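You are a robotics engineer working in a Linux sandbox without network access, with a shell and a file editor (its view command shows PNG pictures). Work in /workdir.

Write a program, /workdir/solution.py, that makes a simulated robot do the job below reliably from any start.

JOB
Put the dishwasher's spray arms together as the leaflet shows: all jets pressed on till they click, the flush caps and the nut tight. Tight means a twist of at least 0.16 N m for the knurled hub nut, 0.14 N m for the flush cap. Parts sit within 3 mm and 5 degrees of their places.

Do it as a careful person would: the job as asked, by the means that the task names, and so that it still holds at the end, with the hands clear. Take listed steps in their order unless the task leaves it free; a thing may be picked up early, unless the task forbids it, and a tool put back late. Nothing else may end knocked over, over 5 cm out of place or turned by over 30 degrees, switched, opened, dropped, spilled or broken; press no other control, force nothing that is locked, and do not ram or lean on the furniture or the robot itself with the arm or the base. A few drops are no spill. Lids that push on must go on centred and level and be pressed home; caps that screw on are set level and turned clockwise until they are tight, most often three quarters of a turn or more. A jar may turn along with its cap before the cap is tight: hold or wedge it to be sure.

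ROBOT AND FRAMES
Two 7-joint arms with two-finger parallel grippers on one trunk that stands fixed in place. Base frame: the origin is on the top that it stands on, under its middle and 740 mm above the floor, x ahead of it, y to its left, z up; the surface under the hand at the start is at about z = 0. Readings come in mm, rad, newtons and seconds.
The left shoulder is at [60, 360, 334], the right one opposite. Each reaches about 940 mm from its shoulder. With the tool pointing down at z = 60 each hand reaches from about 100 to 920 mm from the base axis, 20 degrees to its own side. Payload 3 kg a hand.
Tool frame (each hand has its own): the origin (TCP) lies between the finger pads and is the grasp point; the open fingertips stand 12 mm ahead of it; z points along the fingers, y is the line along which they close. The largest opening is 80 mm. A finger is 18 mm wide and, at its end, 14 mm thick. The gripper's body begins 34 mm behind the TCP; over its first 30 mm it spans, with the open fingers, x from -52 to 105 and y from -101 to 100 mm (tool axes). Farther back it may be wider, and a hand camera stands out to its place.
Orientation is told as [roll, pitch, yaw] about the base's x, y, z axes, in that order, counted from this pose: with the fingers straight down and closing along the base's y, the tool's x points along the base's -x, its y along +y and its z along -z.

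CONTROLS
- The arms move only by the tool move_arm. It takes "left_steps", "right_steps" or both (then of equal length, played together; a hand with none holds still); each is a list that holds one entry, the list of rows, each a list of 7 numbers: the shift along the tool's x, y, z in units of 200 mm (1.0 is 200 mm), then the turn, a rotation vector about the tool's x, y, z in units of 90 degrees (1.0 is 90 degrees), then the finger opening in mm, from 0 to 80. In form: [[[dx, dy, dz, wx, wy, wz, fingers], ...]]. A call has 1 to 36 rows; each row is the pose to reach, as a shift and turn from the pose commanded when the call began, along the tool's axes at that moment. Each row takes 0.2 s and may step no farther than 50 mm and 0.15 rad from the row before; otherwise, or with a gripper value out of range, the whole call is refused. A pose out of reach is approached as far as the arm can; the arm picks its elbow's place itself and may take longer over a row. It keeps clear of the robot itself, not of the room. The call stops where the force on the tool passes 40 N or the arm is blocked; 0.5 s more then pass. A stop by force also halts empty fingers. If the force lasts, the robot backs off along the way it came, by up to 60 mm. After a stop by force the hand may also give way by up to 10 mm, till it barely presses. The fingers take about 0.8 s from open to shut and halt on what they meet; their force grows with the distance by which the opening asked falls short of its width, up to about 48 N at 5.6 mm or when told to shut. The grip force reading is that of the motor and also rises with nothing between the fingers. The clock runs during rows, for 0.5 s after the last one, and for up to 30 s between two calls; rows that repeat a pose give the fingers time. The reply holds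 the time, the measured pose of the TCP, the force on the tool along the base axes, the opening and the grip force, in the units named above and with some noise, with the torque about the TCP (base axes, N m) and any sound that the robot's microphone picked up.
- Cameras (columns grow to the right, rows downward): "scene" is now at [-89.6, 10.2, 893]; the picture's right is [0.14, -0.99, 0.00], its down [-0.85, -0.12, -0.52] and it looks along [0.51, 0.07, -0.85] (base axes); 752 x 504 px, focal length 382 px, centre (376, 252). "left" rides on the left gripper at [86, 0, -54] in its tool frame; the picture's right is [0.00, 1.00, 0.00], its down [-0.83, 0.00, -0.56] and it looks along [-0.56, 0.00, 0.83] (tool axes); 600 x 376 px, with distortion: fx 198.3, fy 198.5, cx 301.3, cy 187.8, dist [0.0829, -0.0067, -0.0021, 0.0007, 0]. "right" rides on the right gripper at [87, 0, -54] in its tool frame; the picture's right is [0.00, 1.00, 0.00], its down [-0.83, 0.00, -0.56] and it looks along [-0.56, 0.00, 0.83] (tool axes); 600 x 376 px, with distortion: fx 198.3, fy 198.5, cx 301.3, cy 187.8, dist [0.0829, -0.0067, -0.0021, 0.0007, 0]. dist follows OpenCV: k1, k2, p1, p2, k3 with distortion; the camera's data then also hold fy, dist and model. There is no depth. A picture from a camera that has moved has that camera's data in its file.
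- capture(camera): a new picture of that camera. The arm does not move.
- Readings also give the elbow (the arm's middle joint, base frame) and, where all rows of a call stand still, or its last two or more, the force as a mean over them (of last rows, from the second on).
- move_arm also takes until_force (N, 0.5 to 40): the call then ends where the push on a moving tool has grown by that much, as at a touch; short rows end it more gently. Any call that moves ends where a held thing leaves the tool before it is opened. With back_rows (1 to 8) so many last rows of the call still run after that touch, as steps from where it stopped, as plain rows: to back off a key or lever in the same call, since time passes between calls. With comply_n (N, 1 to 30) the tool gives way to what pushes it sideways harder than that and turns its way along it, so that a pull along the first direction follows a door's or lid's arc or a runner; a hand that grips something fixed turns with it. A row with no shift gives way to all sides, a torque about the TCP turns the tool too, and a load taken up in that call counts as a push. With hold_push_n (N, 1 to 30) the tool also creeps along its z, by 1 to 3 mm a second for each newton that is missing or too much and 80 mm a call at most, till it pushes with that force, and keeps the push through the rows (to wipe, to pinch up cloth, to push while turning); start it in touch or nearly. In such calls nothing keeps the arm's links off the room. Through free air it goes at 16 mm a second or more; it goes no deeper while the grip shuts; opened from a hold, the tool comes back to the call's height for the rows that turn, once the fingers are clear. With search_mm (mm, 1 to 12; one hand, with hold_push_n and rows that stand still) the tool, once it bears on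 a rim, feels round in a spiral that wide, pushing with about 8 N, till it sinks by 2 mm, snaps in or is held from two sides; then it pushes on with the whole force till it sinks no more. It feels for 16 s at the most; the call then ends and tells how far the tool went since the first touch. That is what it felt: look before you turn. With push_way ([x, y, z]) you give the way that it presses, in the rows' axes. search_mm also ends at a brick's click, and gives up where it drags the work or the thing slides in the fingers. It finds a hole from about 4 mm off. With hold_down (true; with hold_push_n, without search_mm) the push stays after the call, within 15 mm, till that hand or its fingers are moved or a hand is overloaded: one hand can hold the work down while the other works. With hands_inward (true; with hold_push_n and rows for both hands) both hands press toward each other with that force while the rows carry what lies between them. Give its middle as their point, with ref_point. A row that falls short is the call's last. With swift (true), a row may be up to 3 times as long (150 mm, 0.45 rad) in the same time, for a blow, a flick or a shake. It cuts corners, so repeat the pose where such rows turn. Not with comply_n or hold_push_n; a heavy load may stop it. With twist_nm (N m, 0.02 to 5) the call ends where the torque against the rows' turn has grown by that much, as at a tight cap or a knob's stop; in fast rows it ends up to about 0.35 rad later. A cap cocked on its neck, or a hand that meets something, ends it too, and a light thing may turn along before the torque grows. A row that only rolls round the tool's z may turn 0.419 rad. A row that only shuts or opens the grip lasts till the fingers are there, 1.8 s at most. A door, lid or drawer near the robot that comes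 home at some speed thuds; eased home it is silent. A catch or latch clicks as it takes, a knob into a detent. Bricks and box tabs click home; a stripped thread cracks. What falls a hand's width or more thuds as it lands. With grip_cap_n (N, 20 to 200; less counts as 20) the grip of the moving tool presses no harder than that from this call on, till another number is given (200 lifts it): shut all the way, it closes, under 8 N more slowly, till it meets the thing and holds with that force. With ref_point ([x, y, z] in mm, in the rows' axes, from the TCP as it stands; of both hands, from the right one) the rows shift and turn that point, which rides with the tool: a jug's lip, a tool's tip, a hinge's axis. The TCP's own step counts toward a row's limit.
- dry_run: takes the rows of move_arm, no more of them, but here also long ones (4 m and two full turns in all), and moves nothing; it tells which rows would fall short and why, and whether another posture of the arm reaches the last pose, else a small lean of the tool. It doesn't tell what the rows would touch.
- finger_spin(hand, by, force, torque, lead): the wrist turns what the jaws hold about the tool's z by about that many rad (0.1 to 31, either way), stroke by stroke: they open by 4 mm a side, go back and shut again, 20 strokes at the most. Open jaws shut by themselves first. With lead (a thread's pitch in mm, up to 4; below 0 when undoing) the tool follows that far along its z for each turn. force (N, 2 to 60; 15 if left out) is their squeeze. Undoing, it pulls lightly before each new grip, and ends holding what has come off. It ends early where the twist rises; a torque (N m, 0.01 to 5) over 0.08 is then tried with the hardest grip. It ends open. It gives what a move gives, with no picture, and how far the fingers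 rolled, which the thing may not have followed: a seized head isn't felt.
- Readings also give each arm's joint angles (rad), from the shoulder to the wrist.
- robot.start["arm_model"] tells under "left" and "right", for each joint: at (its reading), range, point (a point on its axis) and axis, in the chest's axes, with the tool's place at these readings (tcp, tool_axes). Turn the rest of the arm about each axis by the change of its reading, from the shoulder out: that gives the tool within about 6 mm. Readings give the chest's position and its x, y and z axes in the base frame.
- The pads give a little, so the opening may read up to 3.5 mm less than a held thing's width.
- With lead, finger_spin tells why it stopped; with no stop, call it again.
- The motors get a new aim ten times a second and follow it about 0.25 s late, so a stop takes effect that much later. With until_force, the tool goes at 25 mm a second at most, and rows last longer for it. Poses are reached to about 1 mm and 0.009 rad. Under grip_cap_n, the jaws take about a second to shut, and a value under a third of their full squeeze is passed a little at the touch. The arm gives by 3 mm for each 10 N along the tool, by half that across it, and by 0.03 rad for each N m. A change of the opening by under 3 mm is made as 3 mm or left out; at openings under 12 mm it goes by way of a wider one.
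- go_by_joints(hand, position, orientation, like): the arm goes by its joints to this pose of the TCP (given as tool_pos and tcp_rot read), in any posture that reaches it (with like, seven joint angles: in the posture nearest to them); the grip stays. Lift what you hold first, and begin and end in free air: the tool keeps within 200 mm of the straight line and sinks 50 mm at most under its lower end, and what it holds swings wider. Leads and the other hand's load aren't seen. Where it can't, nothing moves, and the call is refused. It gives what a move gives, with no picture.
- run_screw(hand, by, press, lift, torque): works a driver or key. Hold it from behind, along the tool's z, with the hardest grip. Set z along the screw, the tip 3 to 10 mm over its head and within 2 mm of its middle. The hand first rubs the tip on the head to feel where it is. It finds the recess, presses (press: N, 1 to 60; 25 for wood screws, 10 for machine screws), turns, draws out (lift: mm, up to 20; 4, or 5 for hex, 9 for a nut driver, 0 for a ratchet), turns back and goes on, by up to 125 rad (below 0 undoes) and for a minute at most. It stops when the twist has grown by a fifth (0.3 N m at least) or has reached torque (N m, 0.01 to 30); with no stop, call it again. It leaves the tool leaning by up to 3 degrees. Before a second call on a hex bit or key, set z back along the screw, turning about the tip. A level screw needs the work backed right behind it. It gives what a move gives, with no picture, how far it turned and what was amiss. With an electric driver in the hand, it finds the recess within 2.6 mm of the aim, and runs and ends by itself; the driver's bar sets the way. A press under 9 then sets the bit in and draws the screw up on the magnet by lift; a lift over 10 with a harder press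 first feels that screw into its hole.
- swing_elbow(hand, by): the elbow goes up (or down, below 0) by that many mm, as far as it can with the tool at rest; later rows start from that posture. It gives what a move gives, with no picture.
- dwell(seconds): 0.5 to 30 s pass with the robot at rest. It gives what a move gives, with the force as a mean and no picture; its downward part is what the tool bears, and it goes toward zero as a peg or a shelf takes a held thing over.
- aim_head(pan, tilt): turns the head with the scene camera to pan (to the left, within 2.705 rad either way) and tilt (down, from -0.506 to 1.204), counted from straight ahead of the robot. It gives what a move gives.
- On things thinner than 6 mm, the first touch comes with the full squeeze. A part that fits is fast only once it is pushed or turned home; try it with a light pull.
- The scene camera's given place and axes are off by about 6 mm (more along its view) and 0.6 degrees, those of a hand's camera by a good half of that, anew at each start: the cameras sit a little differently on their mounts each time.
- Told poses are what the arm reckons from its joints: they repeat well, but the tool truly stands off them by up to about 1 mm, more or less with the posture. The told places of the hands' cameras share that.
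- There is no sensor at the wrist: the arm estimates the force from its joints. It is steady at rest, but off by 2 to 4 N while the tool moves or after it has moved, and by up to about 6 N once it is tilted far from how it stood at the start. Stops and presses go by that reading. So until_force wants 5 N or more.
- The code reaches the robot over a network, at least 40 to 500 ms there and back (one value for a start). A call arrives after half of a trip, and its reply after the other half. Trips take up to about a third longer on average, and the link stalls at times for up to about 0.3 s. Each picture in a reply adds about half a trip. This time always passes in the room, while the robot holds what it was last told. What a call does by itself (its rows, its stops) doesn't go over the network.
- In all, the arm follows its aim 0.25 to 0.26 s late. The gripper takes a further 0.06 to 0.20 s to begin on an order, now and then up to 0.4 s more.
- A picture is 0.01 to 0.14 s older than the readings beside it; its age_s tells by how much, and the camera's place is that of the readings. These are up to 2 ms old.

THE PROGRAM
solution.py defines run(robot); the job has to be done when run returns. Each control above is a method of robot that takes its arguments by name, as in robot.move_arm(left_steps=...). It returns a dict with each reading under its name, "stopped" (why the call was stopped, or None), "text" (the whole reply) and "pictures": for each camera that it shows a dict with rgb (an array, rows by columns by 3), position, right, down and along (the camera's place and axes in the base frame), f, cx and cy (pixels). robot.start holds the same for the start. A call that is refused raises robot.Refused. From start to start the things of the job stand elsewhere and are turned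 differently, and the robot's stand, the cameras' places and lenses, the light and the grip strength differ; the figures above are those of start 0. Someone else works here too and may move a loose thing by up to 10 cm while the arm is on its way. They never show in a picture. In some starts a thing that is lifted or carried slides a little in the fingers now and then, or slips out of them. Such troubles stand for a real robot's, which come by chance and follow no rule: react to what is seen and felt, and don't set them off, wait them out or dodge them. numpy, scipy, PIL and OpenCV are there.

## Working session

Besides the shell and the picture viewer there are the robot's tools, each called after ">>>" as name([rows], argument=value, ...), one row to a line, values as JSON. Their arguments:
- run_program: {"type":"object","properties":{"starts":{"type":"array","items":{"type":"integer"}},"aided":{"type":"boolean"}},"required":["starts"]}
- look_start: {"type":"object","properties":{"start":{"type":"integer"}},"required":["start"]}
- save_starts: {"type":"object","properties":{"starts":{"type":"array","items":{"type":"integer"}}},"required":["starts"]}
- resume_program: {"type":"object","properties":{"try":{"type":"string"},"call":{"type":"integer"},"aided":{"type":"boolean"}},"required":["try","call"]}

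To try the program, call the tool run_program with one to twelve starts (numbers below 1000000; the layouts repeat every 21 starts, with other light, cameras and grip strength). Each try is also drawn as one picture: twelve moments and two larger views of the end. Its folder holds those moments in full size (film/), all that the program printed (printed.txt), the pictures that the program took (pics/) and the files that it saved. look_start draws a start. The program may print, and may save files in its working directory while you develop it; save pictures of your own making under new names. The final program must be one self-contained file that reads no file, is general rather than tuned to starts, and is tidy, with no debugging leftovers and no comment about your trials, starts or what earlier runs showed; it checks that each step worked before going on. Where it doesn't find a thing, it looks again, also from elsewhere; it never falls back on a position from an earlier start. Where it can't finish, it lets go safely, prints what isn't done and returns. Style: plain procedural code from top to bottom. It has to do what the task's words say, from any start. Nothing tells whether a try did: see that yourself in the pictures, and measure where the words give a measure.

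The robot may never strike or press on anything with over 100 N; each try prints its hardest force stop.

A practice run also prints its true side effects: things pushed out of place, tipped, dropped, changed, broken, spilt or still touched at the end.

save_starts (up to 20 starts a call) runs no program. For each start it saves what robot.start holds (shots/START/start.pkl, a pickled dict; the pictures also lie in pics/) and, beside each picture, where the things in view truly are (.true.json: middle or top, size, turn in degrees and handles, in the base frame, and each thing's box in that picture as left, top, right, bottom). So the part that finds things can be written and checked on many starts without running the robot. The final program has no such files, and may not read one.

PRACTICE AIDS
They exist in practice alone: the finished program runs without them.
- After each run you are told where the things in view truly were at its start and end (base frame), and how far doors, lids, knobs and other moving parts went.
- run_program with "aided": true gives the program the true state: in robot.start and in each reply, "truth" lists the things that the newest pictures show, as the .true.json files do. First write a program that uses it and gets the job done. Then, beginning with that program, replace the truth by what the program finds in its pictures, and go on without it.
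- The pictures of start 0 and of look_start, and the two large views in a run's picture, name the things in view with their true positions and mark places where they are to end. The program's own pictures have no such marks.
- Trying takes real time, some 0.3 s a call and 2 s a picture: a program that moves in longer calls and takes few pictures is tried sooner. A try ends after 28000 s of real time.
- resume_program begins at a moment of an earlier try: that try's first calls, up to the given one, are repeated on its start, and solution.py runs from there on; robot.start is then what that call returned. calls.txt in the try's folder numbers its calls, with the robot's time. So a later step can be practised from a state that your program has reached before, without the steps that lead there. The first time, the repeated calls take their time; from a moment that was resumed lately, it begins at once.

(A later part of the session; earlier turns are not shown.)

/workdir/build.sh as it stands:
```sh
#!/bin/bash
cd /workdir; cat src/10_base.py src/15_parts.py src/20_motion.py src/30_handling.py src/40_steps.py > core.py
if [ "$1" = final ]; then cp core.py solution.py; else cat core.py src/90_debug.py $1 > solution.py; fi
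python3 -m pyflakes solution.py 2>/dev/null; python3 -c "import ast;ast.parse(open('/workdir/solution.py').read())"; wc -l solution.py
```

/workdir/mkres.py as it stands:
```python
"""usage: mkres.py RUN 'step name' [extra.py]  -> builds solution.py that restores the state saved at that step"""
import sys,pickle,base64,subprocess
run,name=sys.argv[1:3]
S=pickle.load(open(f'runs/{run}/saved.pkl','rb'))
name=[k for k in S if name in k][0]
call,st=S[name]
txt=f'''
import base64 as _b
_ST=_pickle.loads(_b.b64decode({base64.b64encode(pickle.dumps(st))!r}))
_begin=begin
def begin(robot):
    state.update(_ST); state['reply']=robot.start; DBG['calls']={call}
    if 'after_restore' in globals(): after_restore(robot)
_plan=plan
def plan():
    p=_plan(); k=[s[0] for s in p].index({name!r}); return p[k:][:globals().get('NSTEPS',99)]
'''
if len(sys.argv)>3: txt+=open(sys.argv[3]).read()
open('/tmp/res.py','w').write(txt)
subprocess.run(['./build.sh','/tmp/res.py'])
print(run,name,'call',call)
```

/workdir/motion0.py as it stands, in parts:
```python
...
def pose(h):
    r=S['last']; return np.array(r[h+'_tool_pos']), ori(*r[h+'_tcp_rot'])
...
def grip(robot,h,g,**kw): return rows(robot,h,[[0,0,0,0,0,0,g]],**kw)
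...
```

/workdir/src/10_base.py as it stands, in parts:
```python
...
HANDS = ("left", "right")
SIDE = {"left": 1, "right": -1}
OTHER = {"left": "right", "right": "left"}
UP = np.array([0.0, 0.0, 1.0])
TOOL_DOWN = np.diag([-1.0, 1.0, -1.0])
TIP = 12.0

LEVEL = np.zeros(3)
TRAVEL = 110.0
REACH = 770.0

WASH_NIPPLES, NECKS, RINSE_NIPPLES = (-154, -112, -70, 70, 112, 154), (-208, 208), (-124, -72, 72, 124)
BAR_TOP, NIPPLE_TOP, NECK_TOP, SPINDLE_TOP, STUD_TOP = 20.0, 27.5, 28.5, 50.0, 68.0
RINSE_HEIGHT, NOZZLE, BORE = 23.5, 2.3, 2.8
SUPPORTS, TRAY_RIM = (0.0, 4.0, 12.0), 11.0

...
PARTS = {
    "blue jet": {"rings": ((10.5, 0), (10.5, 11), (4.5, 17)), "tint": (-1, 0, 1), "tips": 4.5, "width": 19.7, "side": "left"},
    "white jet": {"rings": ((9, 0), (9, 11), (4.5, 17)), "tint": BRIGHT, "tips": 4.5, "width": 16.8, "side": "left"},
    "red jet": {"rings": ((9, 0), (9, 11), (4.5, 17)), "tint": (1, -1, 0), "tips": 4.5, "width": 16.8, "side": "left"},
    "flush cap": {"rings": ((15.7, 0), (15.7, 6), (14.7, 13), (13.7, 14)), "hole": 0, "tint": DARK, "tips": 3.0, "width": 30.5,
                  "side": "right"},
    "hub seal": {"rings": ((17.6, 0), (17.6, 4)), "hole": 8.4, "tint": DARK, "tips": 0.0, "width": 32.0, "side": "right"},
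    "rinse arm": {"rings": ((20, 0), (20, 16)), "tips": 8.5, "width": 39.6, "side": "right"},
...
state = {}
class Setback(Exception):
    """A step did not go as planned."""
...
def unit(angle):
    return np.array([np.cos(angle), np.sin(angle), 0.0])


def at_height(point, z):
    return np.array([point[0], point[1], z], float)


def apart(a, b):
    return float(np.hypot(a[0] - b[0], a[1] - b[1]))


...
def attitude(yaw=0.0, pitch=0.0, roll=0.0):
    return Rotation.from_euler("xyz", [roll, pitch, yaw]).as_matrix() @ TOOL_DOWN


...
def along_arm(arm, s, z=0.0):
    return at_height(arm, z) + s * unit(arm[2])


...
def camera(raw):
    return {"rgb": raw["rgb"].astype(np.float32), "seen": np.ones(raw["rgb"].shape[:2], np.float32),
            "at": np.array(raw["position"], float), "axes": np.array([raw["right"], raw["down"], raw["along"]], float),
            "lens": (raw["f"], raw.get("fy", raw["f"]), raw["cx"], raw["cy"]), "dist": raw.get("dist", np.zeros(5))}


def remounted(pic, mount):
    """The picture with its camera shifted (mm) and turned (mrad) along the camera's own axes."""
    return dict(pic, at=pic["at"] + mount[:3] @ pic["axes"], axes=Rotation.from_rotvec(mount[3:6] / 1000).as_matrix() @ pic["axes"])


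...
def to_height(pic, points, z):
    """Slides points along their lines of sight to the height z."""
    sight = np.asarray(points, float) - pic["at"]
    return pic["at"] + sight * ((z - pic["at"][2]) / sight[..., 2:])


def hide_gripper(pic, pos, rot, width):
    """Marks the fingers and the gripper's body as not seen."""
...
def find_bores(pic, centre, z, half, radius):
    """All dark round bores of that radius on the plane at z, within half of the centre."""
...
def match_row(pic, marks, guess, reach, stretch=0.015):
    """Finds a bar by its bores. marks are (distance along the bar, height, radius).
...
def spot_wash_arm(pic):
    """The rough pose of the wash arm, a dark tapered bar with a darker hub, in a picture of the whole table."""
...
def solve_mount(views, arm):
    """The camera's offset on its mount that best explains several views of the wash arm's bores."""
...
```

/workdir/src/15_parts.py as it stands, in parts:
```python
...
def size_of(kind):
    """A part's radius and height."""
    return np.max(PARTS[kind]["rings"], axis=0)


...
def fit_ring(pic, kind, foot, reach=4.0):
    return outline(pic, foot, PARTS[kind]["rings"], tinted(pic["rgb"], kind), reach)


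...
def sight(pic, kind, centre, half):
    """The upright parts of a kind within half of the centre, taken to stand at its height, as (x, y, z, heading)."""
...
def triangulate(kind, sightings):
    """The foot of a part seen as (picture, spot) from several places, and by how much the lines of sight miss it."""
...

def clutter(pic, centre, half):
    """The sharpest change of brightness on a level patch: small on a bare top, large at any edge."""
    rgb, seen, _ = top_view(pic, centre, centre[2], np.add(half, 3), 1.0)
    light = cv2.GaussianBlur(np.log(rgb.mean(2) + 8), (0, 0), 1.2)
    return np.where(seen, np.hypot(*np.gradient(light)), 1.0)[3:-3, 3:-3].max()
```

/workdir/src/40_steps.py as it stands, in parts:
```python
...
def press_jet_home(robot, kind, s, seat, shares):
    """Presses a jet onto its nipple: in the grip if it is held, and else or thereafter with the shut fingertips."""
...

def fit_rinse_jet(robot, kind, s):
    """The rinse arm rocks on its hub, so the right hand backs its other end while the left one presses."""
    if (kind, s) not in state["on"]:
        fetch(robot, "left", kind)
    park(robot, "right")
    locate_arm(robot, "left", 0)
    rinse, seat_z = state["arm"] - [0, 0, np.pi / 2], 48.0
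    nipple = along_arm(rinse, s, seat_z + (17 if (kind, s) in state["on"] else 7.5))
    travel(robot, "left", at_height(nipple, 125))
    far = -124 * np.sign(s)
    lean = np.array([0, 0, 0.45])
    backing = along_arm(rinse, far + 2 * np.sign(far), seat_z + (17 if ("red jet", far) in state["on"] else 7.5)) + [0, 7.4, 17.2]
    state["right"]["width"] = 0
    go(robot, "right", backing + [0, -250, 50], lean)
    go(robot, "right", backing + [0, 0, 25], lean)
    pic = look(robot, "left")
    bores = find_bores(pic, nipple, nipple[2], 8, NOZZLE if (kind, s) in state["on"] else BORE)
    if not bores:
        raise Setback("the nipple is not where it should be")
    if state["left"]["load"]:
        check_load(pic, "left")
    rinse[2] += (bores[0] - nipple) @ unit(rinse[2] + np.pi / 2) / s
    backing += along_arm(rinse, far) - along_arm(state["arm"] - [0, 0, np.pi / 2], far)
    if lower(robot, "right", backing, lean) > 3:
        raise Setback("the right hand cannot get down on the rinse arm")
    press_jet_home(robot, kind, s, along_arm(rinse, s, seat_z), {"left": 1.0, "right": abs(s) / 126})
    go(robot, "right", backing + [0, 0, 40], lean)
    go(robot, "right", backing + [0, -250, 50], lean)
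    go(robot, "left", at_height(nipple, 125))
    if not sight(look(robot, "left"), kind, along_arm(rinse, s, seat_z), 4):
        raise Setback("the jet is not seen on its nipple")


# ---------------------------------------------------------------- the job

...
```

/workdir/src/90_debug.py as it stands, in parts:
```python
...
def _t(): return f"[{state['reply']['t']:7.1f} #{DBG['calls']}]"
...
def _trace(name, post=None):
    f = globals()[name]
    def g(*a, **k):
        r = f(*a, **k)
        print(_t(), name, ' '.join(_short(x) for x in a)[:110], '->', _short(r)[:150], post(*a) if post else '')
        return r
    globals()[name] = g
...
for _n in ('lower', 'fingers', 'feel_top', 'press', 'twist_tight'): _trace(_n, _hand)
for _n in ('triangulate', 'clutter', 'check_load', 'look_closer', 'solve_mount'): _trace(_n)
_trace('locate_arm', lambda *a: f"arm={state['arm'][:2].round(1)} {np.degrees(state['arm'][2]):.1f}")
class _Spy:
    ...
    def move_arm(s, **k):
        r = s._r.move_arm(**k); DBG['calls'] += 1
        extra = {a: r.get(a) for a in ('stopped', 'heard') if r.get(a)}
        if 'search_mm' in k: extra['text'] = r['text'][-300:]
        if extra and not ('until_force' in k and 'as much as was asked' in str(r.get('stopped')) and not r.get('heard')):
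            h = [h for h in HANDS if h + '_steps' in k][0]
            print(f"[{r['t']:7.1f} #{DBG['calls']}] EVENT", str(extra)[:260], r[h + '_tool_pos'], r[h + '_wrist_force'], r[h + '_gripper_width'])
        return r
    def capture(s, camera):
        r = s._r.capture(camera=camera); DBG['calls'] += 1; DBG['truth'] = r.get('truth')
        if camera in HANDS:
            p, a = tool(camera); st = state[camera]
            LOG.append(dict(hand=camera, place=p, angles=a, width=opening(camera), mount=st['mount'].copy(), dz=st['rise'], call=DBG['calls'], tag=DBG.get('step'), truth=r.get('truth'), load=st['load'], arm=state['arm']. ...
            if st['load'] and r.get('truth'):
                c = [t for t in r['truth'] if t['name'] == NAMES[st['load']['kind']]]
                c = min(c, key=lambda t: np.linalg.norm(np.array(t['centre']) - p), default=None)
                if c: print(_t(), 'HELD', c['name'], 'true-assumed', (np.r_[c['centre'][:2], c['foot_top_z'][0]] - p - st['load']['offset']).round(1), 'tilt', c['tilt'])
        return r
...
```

View /workdir/v/jets20.png

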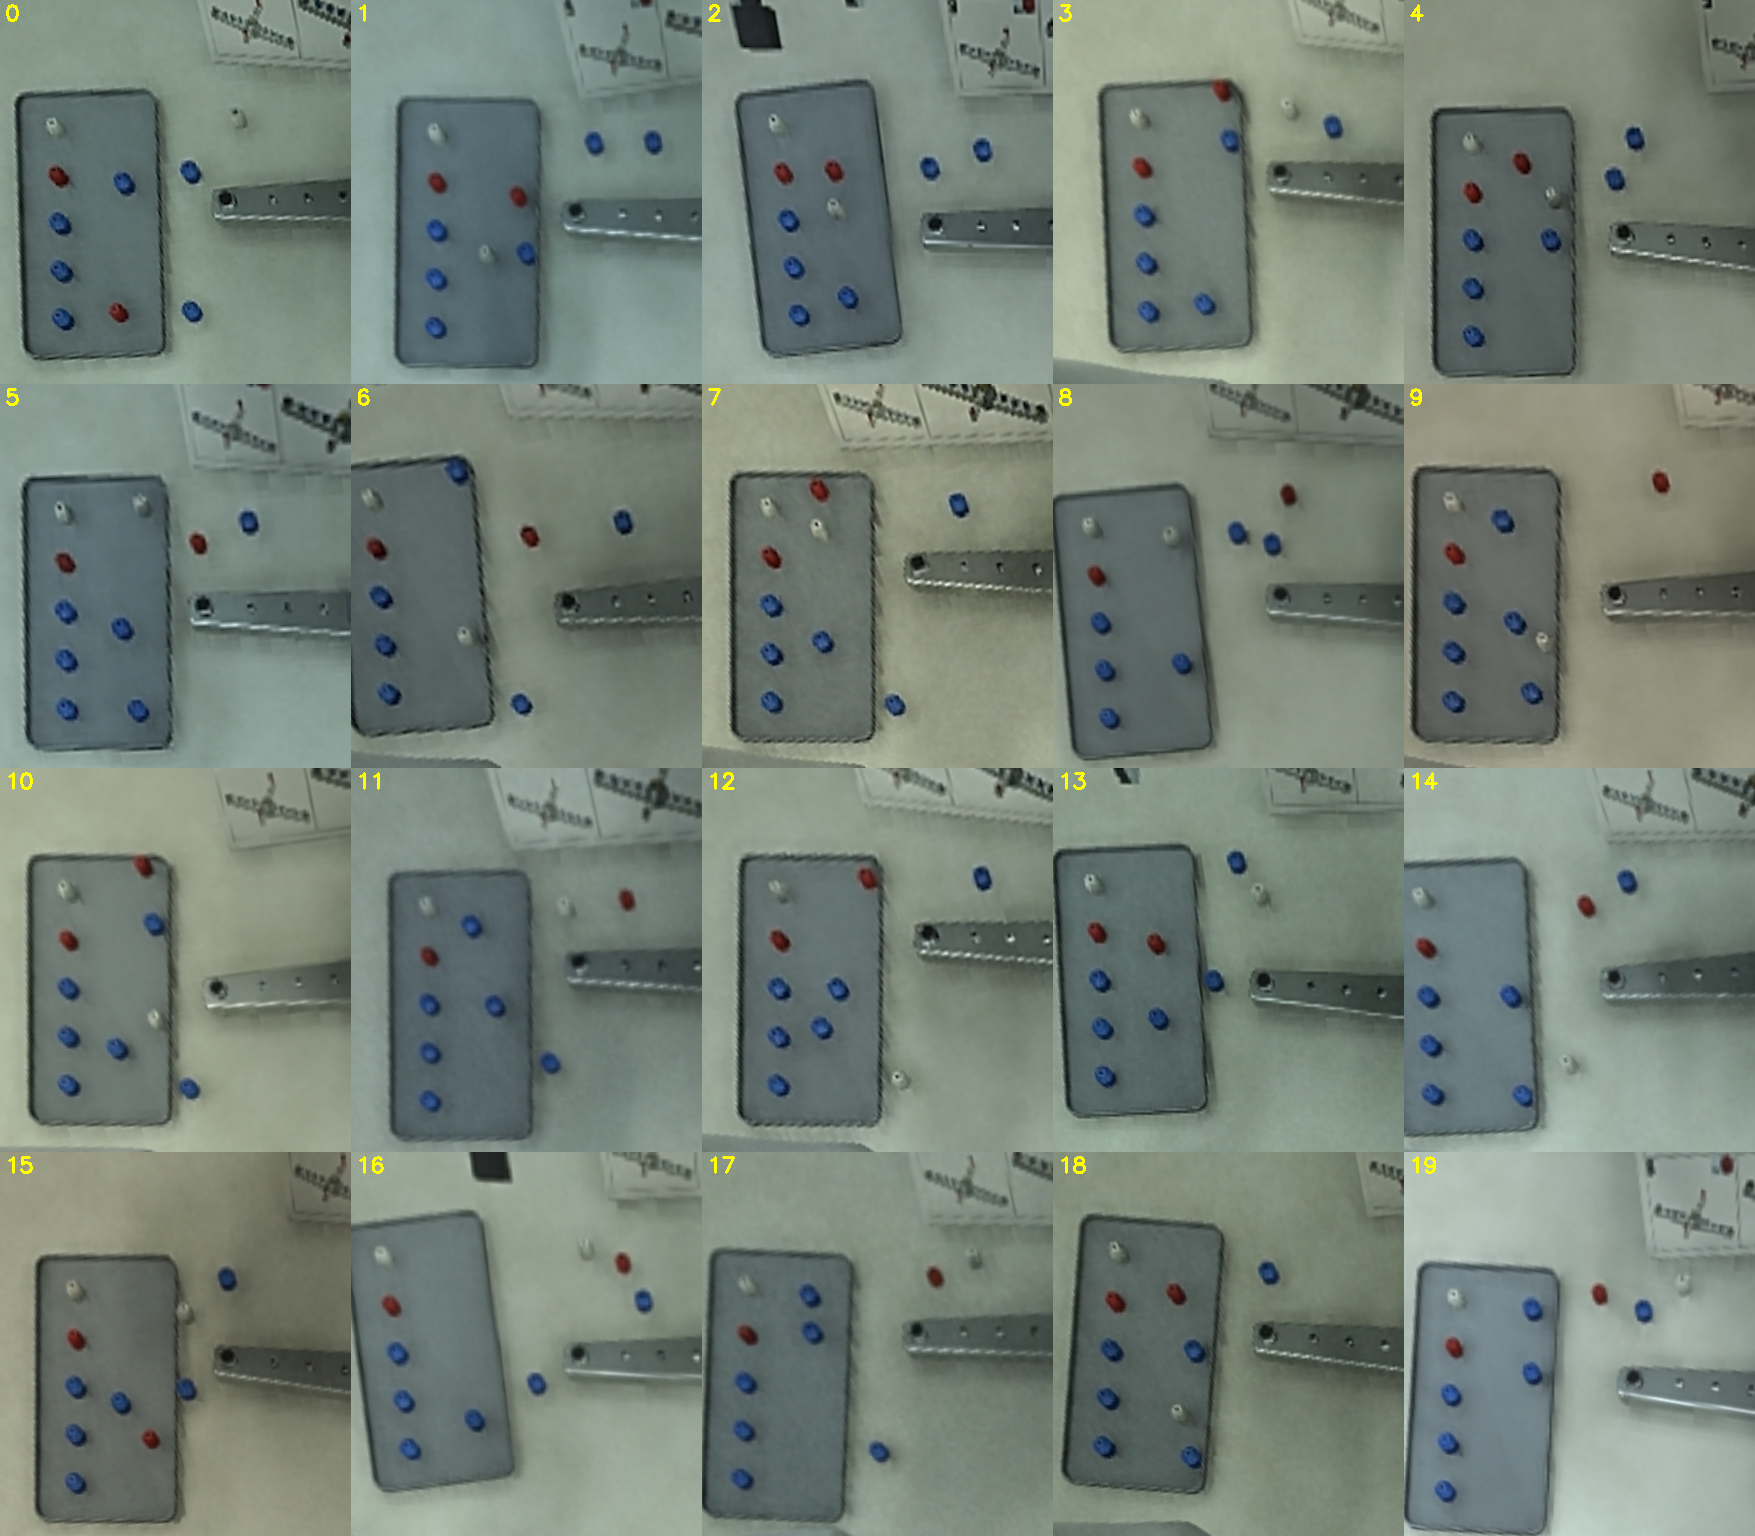

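```bash
cd /workdir && cp -r src src_v14 && cat > src/20_motion.py <<'E'


# ---------------------------------------------------------------- moving

def tool(hand):
    """The hand's measured place and its angles (yaw, pitch, roll)."""
    reply = state["reply"]
    return np.array(reply[hand + "_tool_pos"]), np.array(reply[hand + "_tcp_rot"][::-1])


def opening(hand):
    return state["reply"][hand + "_gripper_width"]


def lean(hand, place, radius):
    """The pitch that puts the wrist as far from the shoulder as it is with an upright tool at that radius."""
    ahead, aside = place[:2] - SHOULDER[hand]
    return np.arcsin(np.clip((np.sqrt(max(radius ** 2 - aside ** 2, 0)) - ahead) / WRIST, 0, 0.5))


def upright(hand, place, yaw=0.0):
    """The angles in which the hand travels over a place."""
    load = state[hand]["load"]
    return np.array([yaw, max(lean(hand, place, NEAR_HIGH), load["pitch"] if load else 0.0), 0.0])


def send(robot, rows, **options):
    """Plays, for each hand named, rows of (shift, turn) in its tool's axes at the opening last asked for."""
    steps = {hand + "_steps": [[np.r_[np.divide(shift, 200), np.divide(turn, np.pi / 2), state[hand]["width"]].tolist()
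                                for shift, turn in rows[hand]]] for hand in rows}
    state["reply"] = robot.move_arm(**steps, **options)
    for hand in rows:
        load = state[hand]["load"]
        if load and opening(hand) < 0.6 * PARTS[load["kind"]]["width"]:
            state[hand]["load"], state["last seen"][load["kind"]] = None, tool(hand)[0]
            raise Setback(f"the {load['kind']} slipped out of the fingers")
    return state["reply"]


def fingers(robot, hand, width, **options):
    state[hand]["width"] = width
    send(robot, {hand: [(LEVEL, LEVEL)]}, **options)


def sink(robot, depths):
    """Moves each hand named straight down by its depth, in one row."""
    return send(robot, {hand: [(attitude(*tool(hand)[1]).T @ (-depth * UP), LEVEL)] for hand, depth in depths.items()})


def twist(robot, hand, angle, lead=0.0, **options):
    """Turns the tool clockwise about its own axis while it follows a thread of that lead."""
    count = int(abs(angle) / 0.41) + 1
    turns = [angle * k / count * UP for k in range(1, count + 1)]
    return send(robot, {hand: [(turn * lead / (2 * np.pi), turn) for turn in turns]}, **options)


def glide(robot, hand, stops, stride, **options):
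    """Moves in straight lines through poses (place, angles), in rows no longer than the stride."""
    poses = [tool(hand)]
    for place, angles in stops:
        start, turned = poses[-1]
        count = int(max(np.linalg.norm(place - start) / stride, np.abs(angles - turned).sum() / 0.14)) + 1
        poses += [(start + (place - start) * k / count, turned + (angles - turned) * k / count) for k in range(1, count + 1)]
    for first in range(1, len(poses), 34):
        here, axes = tool(hand)[0], attitude(*tool(hand)[1])
        rows = [(axes.T @ (p - here), Rotation.from_matrix(axes.T @ attitude(*a)).as_rotvec()) for p, a in poses[first:first + 34]]
        if send(robot, {hand: rows}, **options)["stopped"]:
            break


def go(robot, hand, place, angles, by_way_of=()):
    glide(robot, hand, [*by_way_of, (place, angles)], 42.0)
    if state["reply"]["stopped"] or np.linalg.norm(tool(hand)[0] - place) > 6:
        raise Setback(f"the {hand} hand did not get to {np.round(place)}: {state['reply']['stopped'] or 'out of reach'}")


def lift(robot, hand):
    """Rises to the travel height, at first without turning."""
    place, angles = tool(hand)
    if place[2] < TRAVEL - 20:
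        go(robot, hand, at_height(place, TRAVEL), upright(hand, place), [(at_height(place, max(place[2] + 15, 55)), angles)])


def travel(robot, hand, place, yaw=0.0):
    """Goes to a place at or over the travel height, with the elbow up."""
    lift(robot, hand)
    (start, turned), angles = tool(hand), upright(hand, place, yaw)
    if np.linalg.norm(start - place) > 3 or np.abs(turned - angles).max() > 0.03:
        if abs(state["reply"][hand + "_joint angles"][2]) > 0.6:
            state["reply"] = robot.swing_elbow(hand=hand, by=300)
        shares = np.linspace(0, 1, int(apart(start, place) / 120) + 2)[1:-1]
        way = [(start + (place - start) * share, turned[0] + (yaw - turned[0]) * share) for share in shares]
        go(robot, hand, place, angles, [(point, upright(hand, point, turn)) for point, turn in way])


def park(robot, hand):
    travel(robot, hand, np.array([385, state["arm"][1] + 380 * SIDE[hand], 220]))


def settle(robot, hand, place, angles):
    """Corrects what the joints' friction has left over of a move to this pose."""
    for _ in range(4):
        if apart(tool(hand)[0], place) < 0.35 and abs(tool(hand)[0][2] - place[2]) < 1.0:
            break
        go(robot, hand, place, angles)


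def lower(robot, hand, place, angles, slack=1.5, stride=4.5):
    """Lowers the tool gently toward a pose and tells how far above it the tool came to rest.

    A touch more than slack above the pose is tried again more slowly, since the force reading can mislead.
    """
    while True:
        before = tool(hand)[0][2]
        glide(robot, hand, [(place, angles)], stride, until_force=7)
        short = tool(hand)[0][2] - place[2]
        if short < slack or before - tool(hand)[0][2] < 1.0:
            return short
        stride = 2.0


def look(robot, hand):
    """A new picture of the hand's camera."""
    pic = remounted(camera(robot.capture(camera=hand)["pictures"][hand]), state[hand]["mount"])
    place, angles = tool(hand)
    pic["at"] -= state[hand]["rise"] * UP
    hide_gripper(pic, place, attitude(*angles), opening(hand))
    return pic
E
python3 - <<'E'
import re
p='/workdir/src/10_base.py'; s=open(p).read()
s=s.replace('''TIP = 12.0

LEVEL = np.zeros(3)
TRAVEL = 110.0
REACH = 770.0
''','''LEVEL = np.zeros(3)
TIP, WRIST = 12.4, 207.0
SHOULDER = {"left": np.array([60.0, 360.0]), "right": np.array([60.0, -360.0])}
TRAVEL = 110.0
NEAR_LOW, NEAR_HIGH, REACH = 255.0, 315.0, 770.0
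''').replace("SUPPORTS, TRAY_RIM = (0.0, 4.0, 12.0), 11.0","SUPPORTS, TRAY_RIM = (0.0, 4.0, 12.0), 12.0")
s=s.replace('"tips": 0.0, "width": 32.0','"tips": 0.0, "width": 31.0')
open(p,'w').write(s)
p='/workdir/src/15_parts.py'; s=open(p).read()
s=s[:s.index('\n\ndef clutter')]
open(p,'w').write(s)
E
cat > src/30_handling.py <<'E'


# ---------------------------------------------------------------- the wash arm

def wash_marks():
    """The dark bores that the wash arm shows by now, as (distance along it, height, radius)."""
    nipples = [(s, BAR_TOP + 17, NOZZLE) if ("blue jet", s) in state["on"] else (s, NIPPLE_TOP, BORE) for s in WASH_NIPPLES]
    return nipples + [(s, NECK_TOP, 7.9) for s in NECKS if ("flush cap", s) not in state["on"]]


def survey_table(robot):
    """Takes the wash arm's rough pose from the head camera, with the hands out of its view."""
    for hand in HANDS:
        if not state[hand]["holds arm"]:
            park(robot, hand)
    state["arm"] = spot_wash_arm(camera(robot.capture(camera="scene")["pictures"]["scene"]))


def locate_arm(robot, hand, s, stretch=0.015):
    """Looks at the wash arm from over the place s along it. Returns the picture and the bores seen, by their place."""
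    misses = 0
    for _ in range(7):
        over = along_arm(state["arm"], s * (misses != 1), TRAVEL + 50 * (misses == 1))
        travel(robot, hand, over)
        pic = look(robot, hand)
        found = match_row(pic, wash_marks(), state["arm"], 115, stretch)
        if found:
            state["arm"] = found[0]
            if misses != 1 and apart(along_arm(state["arm"], s), over) < 8:
                return pic, {mark[0]: bore for mark, bore in found[1]}
        misses = 0 if found else misses + 1
        if misses == 2:
            survey_table(robot)
    raise Setback("the wash arm is not to be seen")


def confirm_arm(robot, hand):
    """Makes sure by a picture from where the hand is that the wash arm has not been moved."""
    pic = look(robot, hand)
    if not any(find_bores(pic, along_arm(state["arm"], s), z, 3, radius) for s, z, radius in wash_marks()):
        raise Setback("the wash arm is no longer where it was seen")


def calibrate(robot, hand):
    """Finds how the hand's camera sits on its mount, by looking at the wash arm's bores from several sides."""
    park(robot, OTHER[hand])
    state[hand].update(mount=np.zeros(6), rise=0.0, width=32)
    locate_arm(robot, hand, 110 * SIDE[hand], stretch=0.15)
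    target, pics = along_arm(state["arm"], 110 * SIDE[hand], 26), []
    for angles in ((0, 0, 0), (-1.3, 0, 0), (0, 0, -0.43), (0, 0.52, 0), (0, 0, 0.43), (1.3, 0, 0), (0, -0.35, 0)):
        go(robot, hand, target - attitude(*angles) @ [-9, 0, 88], np.array(angles, float))
        pics.append(look(robot, hand))
    mount, arm = np.zeros(6), state["arm"]
    for stretch in (0.15, 0.03):
        matches = [(pic, match_row(pic, wash_marks(), arm, 30, stretch)) for pic in (remounted(pic, mount) for pic in pics)]
        views = [(pic, match[1]) for pic, match in matches if match]
        if len(views) < 6:
            raise Setback("too few views show the wash arm")
        change, arm, rise, misfit = solve_mount(views, arm)
        mount += change
    if misfit > 0.7:
        raise Setback("the views of the wash arm do not agree")
    state[hand].update(mount=mount, rise=rise)
    state["arm"] = arm


def hold_arm(robot, hand):
    """Grips the wash arm by its end, so that it cannot turn."""
    s = 208 * SIDE[hand]
    state[hand]["width"] = 56
    locate_arm(robot, hand, s)
    angles = np.array([state["arm"][2] - np.pi * (s > 0), 0, 0])
    go(robot, hand, along_arm(state["arm"], s, TRAVEL - 15), angles)
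    for z in (52, TIP + 3):
        if lower(robot, hand, along_arm(state["arm"], s, z), angles) > 3:
            raise Setback("something is in the way beside the wash arm")
        settle(robot, hand, along_arm(state["arm"], s, z), angles)
    fingers(robot, hand, 0, grip_cap_n=200)
    state[hand]["holds arm"] = True
    if not 35 < opening(hand) < 43:
        raise Setback("the grip missed the wash arm")


# ---------------------------------------------------------------- fetching and placing

def reaches(hand, place):
    return NEAR_LOW - 100 < apart(place, SHOULDER[hand]) < REACH


def search(robot, hand, kind):
    """Looks for a loose part, first where its kind was last seen and then all over the table.

    Returns the hand that found it, if possible the given one, and two sightings of it.
    """
    middle, last = state["arm"][1], state["last seen"][kind]
    grid = [(x, middle + y) for x in (290, 400, 530) for y in (-480, -340, -170, 0, 170, 340, 500)]
    for x, y in [(np.clip(last[0], 290, 530), last[1])] + sorted(grid, key=lambda point: apart(point, last) + 200 * (point[0] < 300)):
        finder = hand if SIDE[hand] * (y - middle) > -200 and reaches(hand, (x, y)) else OTHER[hand]
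        park(robot, OTHER[finder])
        state[finder]["width"] = 2 * size_of(kind)[0] + 8
        travel(robot, finder, np.array([x, y, 130.0]))
        first = look(robot, finder)
        spots = [spot for spot in sight(first, kind, np.array([x + 30, y, 4.0]), (140, 130)) if reaches(finder, spot)]
        if not spots:
            continue
        travel(robot, finder, np.array([x, y - 60 * SIDE[finder], 130.0]))
        second = look(robot, finder)
        for spot in sorted(spots, key=lambda spot: apart(spot, (x, y))):
            for again in sight(second, kind, spot[:3], 10):
                foot, miss = triangulate(kind, [(first, spot), (second, again)])
                if miss < 1.5 and -4 < foot[2] < (7.5 if "jet" in kind else 15.5):
                    state["last seen"][kind] = foot
                    return finder, [(first, spot), (second, again)]
    raise Setback(f"no loose {kind} is to be seen")


def look_closer(robot, hand, kind, sightings, foot):
    """Adds a sighting of the part from where the hand is now; returns its foot, on the support nearest in height."""
    pic = look(robot, hand)
    spots = [spot for spot in sight(pic, kind, foot, 8) if apart(spot, foot) < 8]
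    if spots:
        sightings.append((pic, spots[0]))
        foot, miss = triangulate(kind, sightings)
    if not spots or miss > 2.0:
        raise Setback(f"the {kind} is no longer where it was seen")
    support = min(SUPPORTS, key=lambda z: abs(z - foot[2]))
    z, height = support if abs(support - foot[2]) < 2.2 else foot[2], size_of(kind)[1]
    steepest, spot = sightings[2]
    return to_height(steepest, spot[:3] + height * UP, z + height) - height * UP


def grasp(robot, hand, kind, foot, place, angles):
    """Lowers the open fingers beside the part toward that pose and shuts them. Tells whether they hold it and nothing else."""
    radius, height = size_of(kind)
    if lower(robot, hand, place, angles, stride=3.0) > 1.5:
        sink(robot, {hand: -0.7})
    if tool(hand)[0][2] - TIP > foot[2] + max(0.6 * height, 2.5):
        return False
    fingers(robot, hand, 0, grip_cap_n=20 if height < 6 else 200)
    if abs(opening(hand) - PARTS[kind]["width"]) > (7 if kind == "hub seal" else 2):
        fingers(robot, hand, 2 * radius + 8)
        return False
    gap = foot - tool(hand)[0]
    state[hand]["load"] = {"kind": kind, "offset": np.array([gap @ unit(angles[0]), 0, gap[2]]), "pitch": angles[1], "home": foot}
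    return True


def pick(robot, hand, kind, sightings):
    """Grips the sighted part from above and lifts it. A tray's rim beside it calls for a higher or a crosswise grip."""
    foot = triangulate(kind, sightings)[0]
    travel(robot, hand, at_height(foot, 95))
    foot = look_closer(robot, hand, kind, sightings, foot)
    angles = np.array([sightings[2][1][3], lean(hand, foot, NEAR_LOW), 0])
    above = foot + (size_of(kind)[1] + TIP + 8) * UP
    if lower(robot, hand, above, angles) > 3:
        raise Setback(f"something is in the way over the {kind}")
    settle(robot, hand, above, angles)
    if kind != "rinse arm":
        foot = look_closer(robot, hand, kind, sightings, foot)
    place = foot + (PARTS[kind]["tips"] + TIP) * UP
    held = grasp(robot, hand, kind, foot, place, angles)
    if not held and 2 < foot[2] < TRAY_RIM:
        held = grasp(robot, hand, kind, foot, at_height(foot, TRAY_RIM + 0.7 + TIP), angles)
    for aside in (-4.5, 4.5):
        if not held and "jet" in kind and foot[2] <= 2:
            crosswise, shift = np.array([-np.pi / 2, 0, 0]), [0, aside, 0]
            go(robot, hand, above + shift, crosswise, [(at_height(tool(hand)[0], 48), tool(hand)[1]), (at_height(above, 48), crosswise)])
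            settle(robot, hand, above + shift, crosswise)
            held = grasp(robot, hand, kind, foot, place + shift, crosswise)
    if not held:
        raise Setback(f"the grip missed the {kind}")
    lift(robot, hand)


def let_go(robot, hand):
    """Opens the fingers a little and lifts the hand off."""
    state[hand].update({"load": None, "holds arm": False})
    if state[hand]["width"] < opening(hand) - 5:
        fingers(robot, hand, min(80, opening(hand) + 8))
    lift(robot, hand)


def set_down(robot, hand, foot):
    """Sets the held part down at that place."""
    load = state[hand]["load"]
    place, angles = foot - load["offset"], np.array([0, load["pitch"], 0])
    travel(robot, hand, at_height(place, TRAVEL))
    lower(robot, hand, place + 10 * UP, angles)
    lower(robot, hand, place - 1.5 * UP, angles, slack=5, stride=2.0)
    state["last seen"][load["kind"]] = foot
    let_go(robot, hand)


def free_spot():
    """A place on the table in front of the wash arm that both hands reach."""
    return along_arm(state["arm"], -140) - [110, 0, 0]


def fetch(robot, hand, kind):
    """Gets a part into that hand; one that lies out of its reach is passed on by way of the table."""
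    finder, sightings = search(robot, hand, kind)
    pick(robot, finder, kind, sightings)
    if finder != hand:
        set_down(robot, finder, free_spot())
        fetch(robot, hand, kind)


def check_load(pic, hand):
    """Makes sure by the picture that the part has not slid in the fingers.

    They centre it sideways, so a sideways offset in the picture is the camera's and is taken into the aim.
    """
    load, (place, angles) = state[hand]["load"], tool(hand)
    kind, height = load["kind"], size_of(load["kind"])[1]
    mark = [-72, 0, RINSE_HEIGHT] if kind == "rinse arm" else height * UP
    mark = place + attitude(*angles) @ attitude(0, load["pitch"]).T @ (load["offset"] + mark)
    if kind == "rinse arm" or "jet" in kind:
        seen = find_bores(pic, mark, mark[2], 8, BORE if kind == "rinse arm" else NOZZLE)
    else:
        foot, share, _ = fit_ring(pic, kind, mark - height * UP)
        seen = [foot] if share > 0.15 else []
    shift = (seen[0] - mark)[:2] if seen else None
    if shift is None or abs(shift[0] - 0.7) > 2.5 or abs(shift[1]) > 3:
        raise Setback(f"the {kind} has slid in the fingers {shift}")
    load["offset"][1] = shift[1]
    return shift


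def slip_on(robot, hand, seat, entry, play, yaw=0.0):
    """Lowers the held part over the pin whose top is at the height entry, till its foot is within play of the seat."""
    load = state[hand]["load"]
    place, angles = seat - load["offset"], np.array([yaw, load["pitch"], 0])
    above = place + (entry + 2.5 - seat[2]) * UP
    if lower(robot, hand, above, angles) < 2.5:
        settle(robot, hand, above, angles)
    confirm_arm(robot, hand)
    if lower(robot, hand, place, angles, slack=play, stride=2.0) > play:
        send(robot, {hand: [(LEVEL, LEVEL)] * 2}, hold_push_n=8, search_mm=3, push_way=(attitude(*angles).T @ -UP).tolist())
        if lower(robot, hand, at_height(tool(hand)[0], place[2]), angles, slack=play, stride=2.0) > play:
            raise Setback(f"the {load['kind']} does not go on")


def feel_top(robot, hand, top, width):
    """Touches a part from above with the fingertips that far apart; tells how much higher than top it is."""
    state[hand]["width"] = width
    travel(robot, hand, at_height(top, TRAVEL))
    lower(robot, hand, top + (TIP + 6) * UP, LEVEL)
    return lower(robot, hand, top + (TIP - 4) * UP, LEVEL, slack=5, stride=1.5) - 4


def press(robot, hand, shares):
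    """Presses down harder and harder till it snaps; each hand named travels its share. Tells whether it snapped."""
    depth, snapped = 0.0, False
    while not snapped and depth < 18 and state["reply"][hand + "_wrist_force"][2] < 34:
        step = 1.5 if depth else 4.0
        reply = sink(robot, {name: step * share for name, share in shares.items()})
        depth, snapped = depth + step, "snap" in str(reply.get("heard"))
        if reply["stopped"]:
            return snapped
    sink(robot, {name: -depth * share for name, share in shares.items()})
    return snapped
E
python3 - <<'E'
p='/workdir/src/40_steps.py'; s=open(p).read()
s=s.replace('''    go(robot, "left", at_height(nipple, 125))
''','''    travel(robot, "left", at_height(nipple, 125))
''')
s=s.replace('lean = np.array([0, 0, 0.45])','slant = np.array([0, 0, 0.45])').replace(', lean)',', slant)')
open(p,'w').write(s)
p='/workdir/src/90_debug.py'; s=open(p).read()
s=s.replace("('triangulate', 'clutter', 'check_load', 'look_closer', 'solve_mount')","('check_load', 'solve_mount', 'grasp')")
s=s.replace("_trace('locate_arm',","""_lc = look_closer
def look_closer(robot, hand, kind, sightings, foot):
    r = _lc(robot, hand, kind, sightings, foot); f, m = triangulate(kind, sightings); print(_t(), 'closer', kind, r, 'tri', f, round(m, 2)); return r
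_trace('locate_arm',""")
s=s.replace("""    def capture(s, camera):""","""    def swing_elbow(s, **k):
        j = state['reply'][k['hand'] + '_joint angles']; r = s._r.swing_elbow(**k); DBG['calls'] += 1
        print(f"[{r['t']:7.1f} #{DBG['calls']}] SWING", k['hand'], j, '->', r[k['hand'] + '_joint angles'], r[k['hand'] + '_tool_pos']); return r
    def capture(s, camera):""")
s=s.replace("""        if extra and not""","""        if 'out of reach' in r['text']: extra['reach'] = [l for l in r['text'].split('\\n') if 'out of reach' in l][0][30:] + str([r[h + '_joint angles'] for h in HANDS])
        if extra and not""").replace("str(extra)[:260]","str(extra)[:420]").replace("extra['text'] = r['text'][-300:]","extra['text'] = [l for l in r['text'].split('\\n') if 'first touch' in l]")
open(p,'w').write(s)
E
./build.sh; grep -n "go(robot" src/40_steps.py
```

```text
1026 solution.py
12:        let_go(robot, "left")
44:        let_go(robot, hand)
97:    let_go(robot, OTHER[hand])
113:    go(robot, "right", backing + [0, -250, 50], slant)
114:    go(robot, "right", backing + [0, 0, 25], slant)
126:    go(robot, "right", backing + [0, 0, 40], slant)
127:    go(robot, "right", backing + [0, -250, 50], slant)
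140:                lift(robot, hand) if state[hand]["load"] else let_go(robot, hand)
```

```bash
cd /workdir && python3 - <<'E'
p='/workdir/src/40_steps.py'; s=open(p).read()
a=s.index('def fit_rinse_jet'); b=s.index('# ---------------------------------------------------------------- the job')
s=s[:a]+'''def fit_rinse_jet(robot, kind, s):
    """The rinse arm rocks on its hub, so the right hand, slanted out of the way, backs its other end while the left one presses."""
    if (kind, s) not in state["on"]:
        fetch(robot, "left", kind)
    park(robot, "right")
    locate_arm(robot, "left", 0)
    rinse, far, slant = state["arm"] - [0, 0, np.pi / 2], -124 * np.sign(s), np.array([0, 0, 0.45])
    nipple = along_arm(rinse, s, RINSE_TOP + (17 if (kind, s) in state["on"] else 7.5))
    travel(robot, "left", at_height(nipple, TRAVEL + 15))
    pic = look(robot, "left")
    bores = find_bores(pic, nipple, nipple[2], 8, NOZZLE if (kind, s) in state["on"] else BORE)
    if not bores:
        raise Setback("the nipple is not where it should be")
    if state["left"]["load"]:
        check_load(pic, "left")
    rinse[2] += (bores[0] - nipple) @ unit(rinse[2] + np.pi / 2) / s
    backing = along_arm(rinse, far + 2 * np.sign(far), RINSE_TOP + (17 if ("red jet", far) in state["on"] else 7.5)) + [0, 7.4, 17.2]
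    state["right"]["width"] = 0
    try:
        go(robot, "right", backing + [0, 0, 25], slant, [(backing + [0, -250, 50], slant)])
        if lower(robot, "right", backing, slant) > 3:
            raise Setback("the right hand cannot get down on the rinse arm")
        press_jet_home(robot, kind, s, along_arm(rinse, s, RINSE_TOP), {"left": 1.0, "right": abs(s) / 126})
    finally:
        go(robot, "right", backing + [0, -250, 50], slant, [(at_height(tool("right")[0], backing[2] + 45), slant)])
    travel(robot, "left", at_height(nipple, TRAVEL + 15))
    if not sight(look(robot, "left"), kind, along_arm(rinse, s, RINSE_TOP), 4):
        raise Setback("the jet is not seen on its nipple")


'''+s[b:]
open(p,'w').write(s)
p='/workdir/src/10_base.py'; s=open(p).read()
s=s.replace("BAR_TOP, NIPPLE_TOP, NECK_TOP, SPINDLE_TOP, STUD_TOP = 20.0, 27.5, 28.5, 50.0, 68.0","BAR_TOP, NIPPLE_TOP, NECK_TOP, RINSE_TOP, SPINDLE_TOP, STUD_TOP = 20.0, 27.5, 28.5, 48.0, 50.0, 68.0")
open(p,'w').write(s)
E
python3 mkres.py 014_start1 "tighten the hub nut"
```

```text
1033 solution.py
014_start1 tighten the hub nut call 508
```

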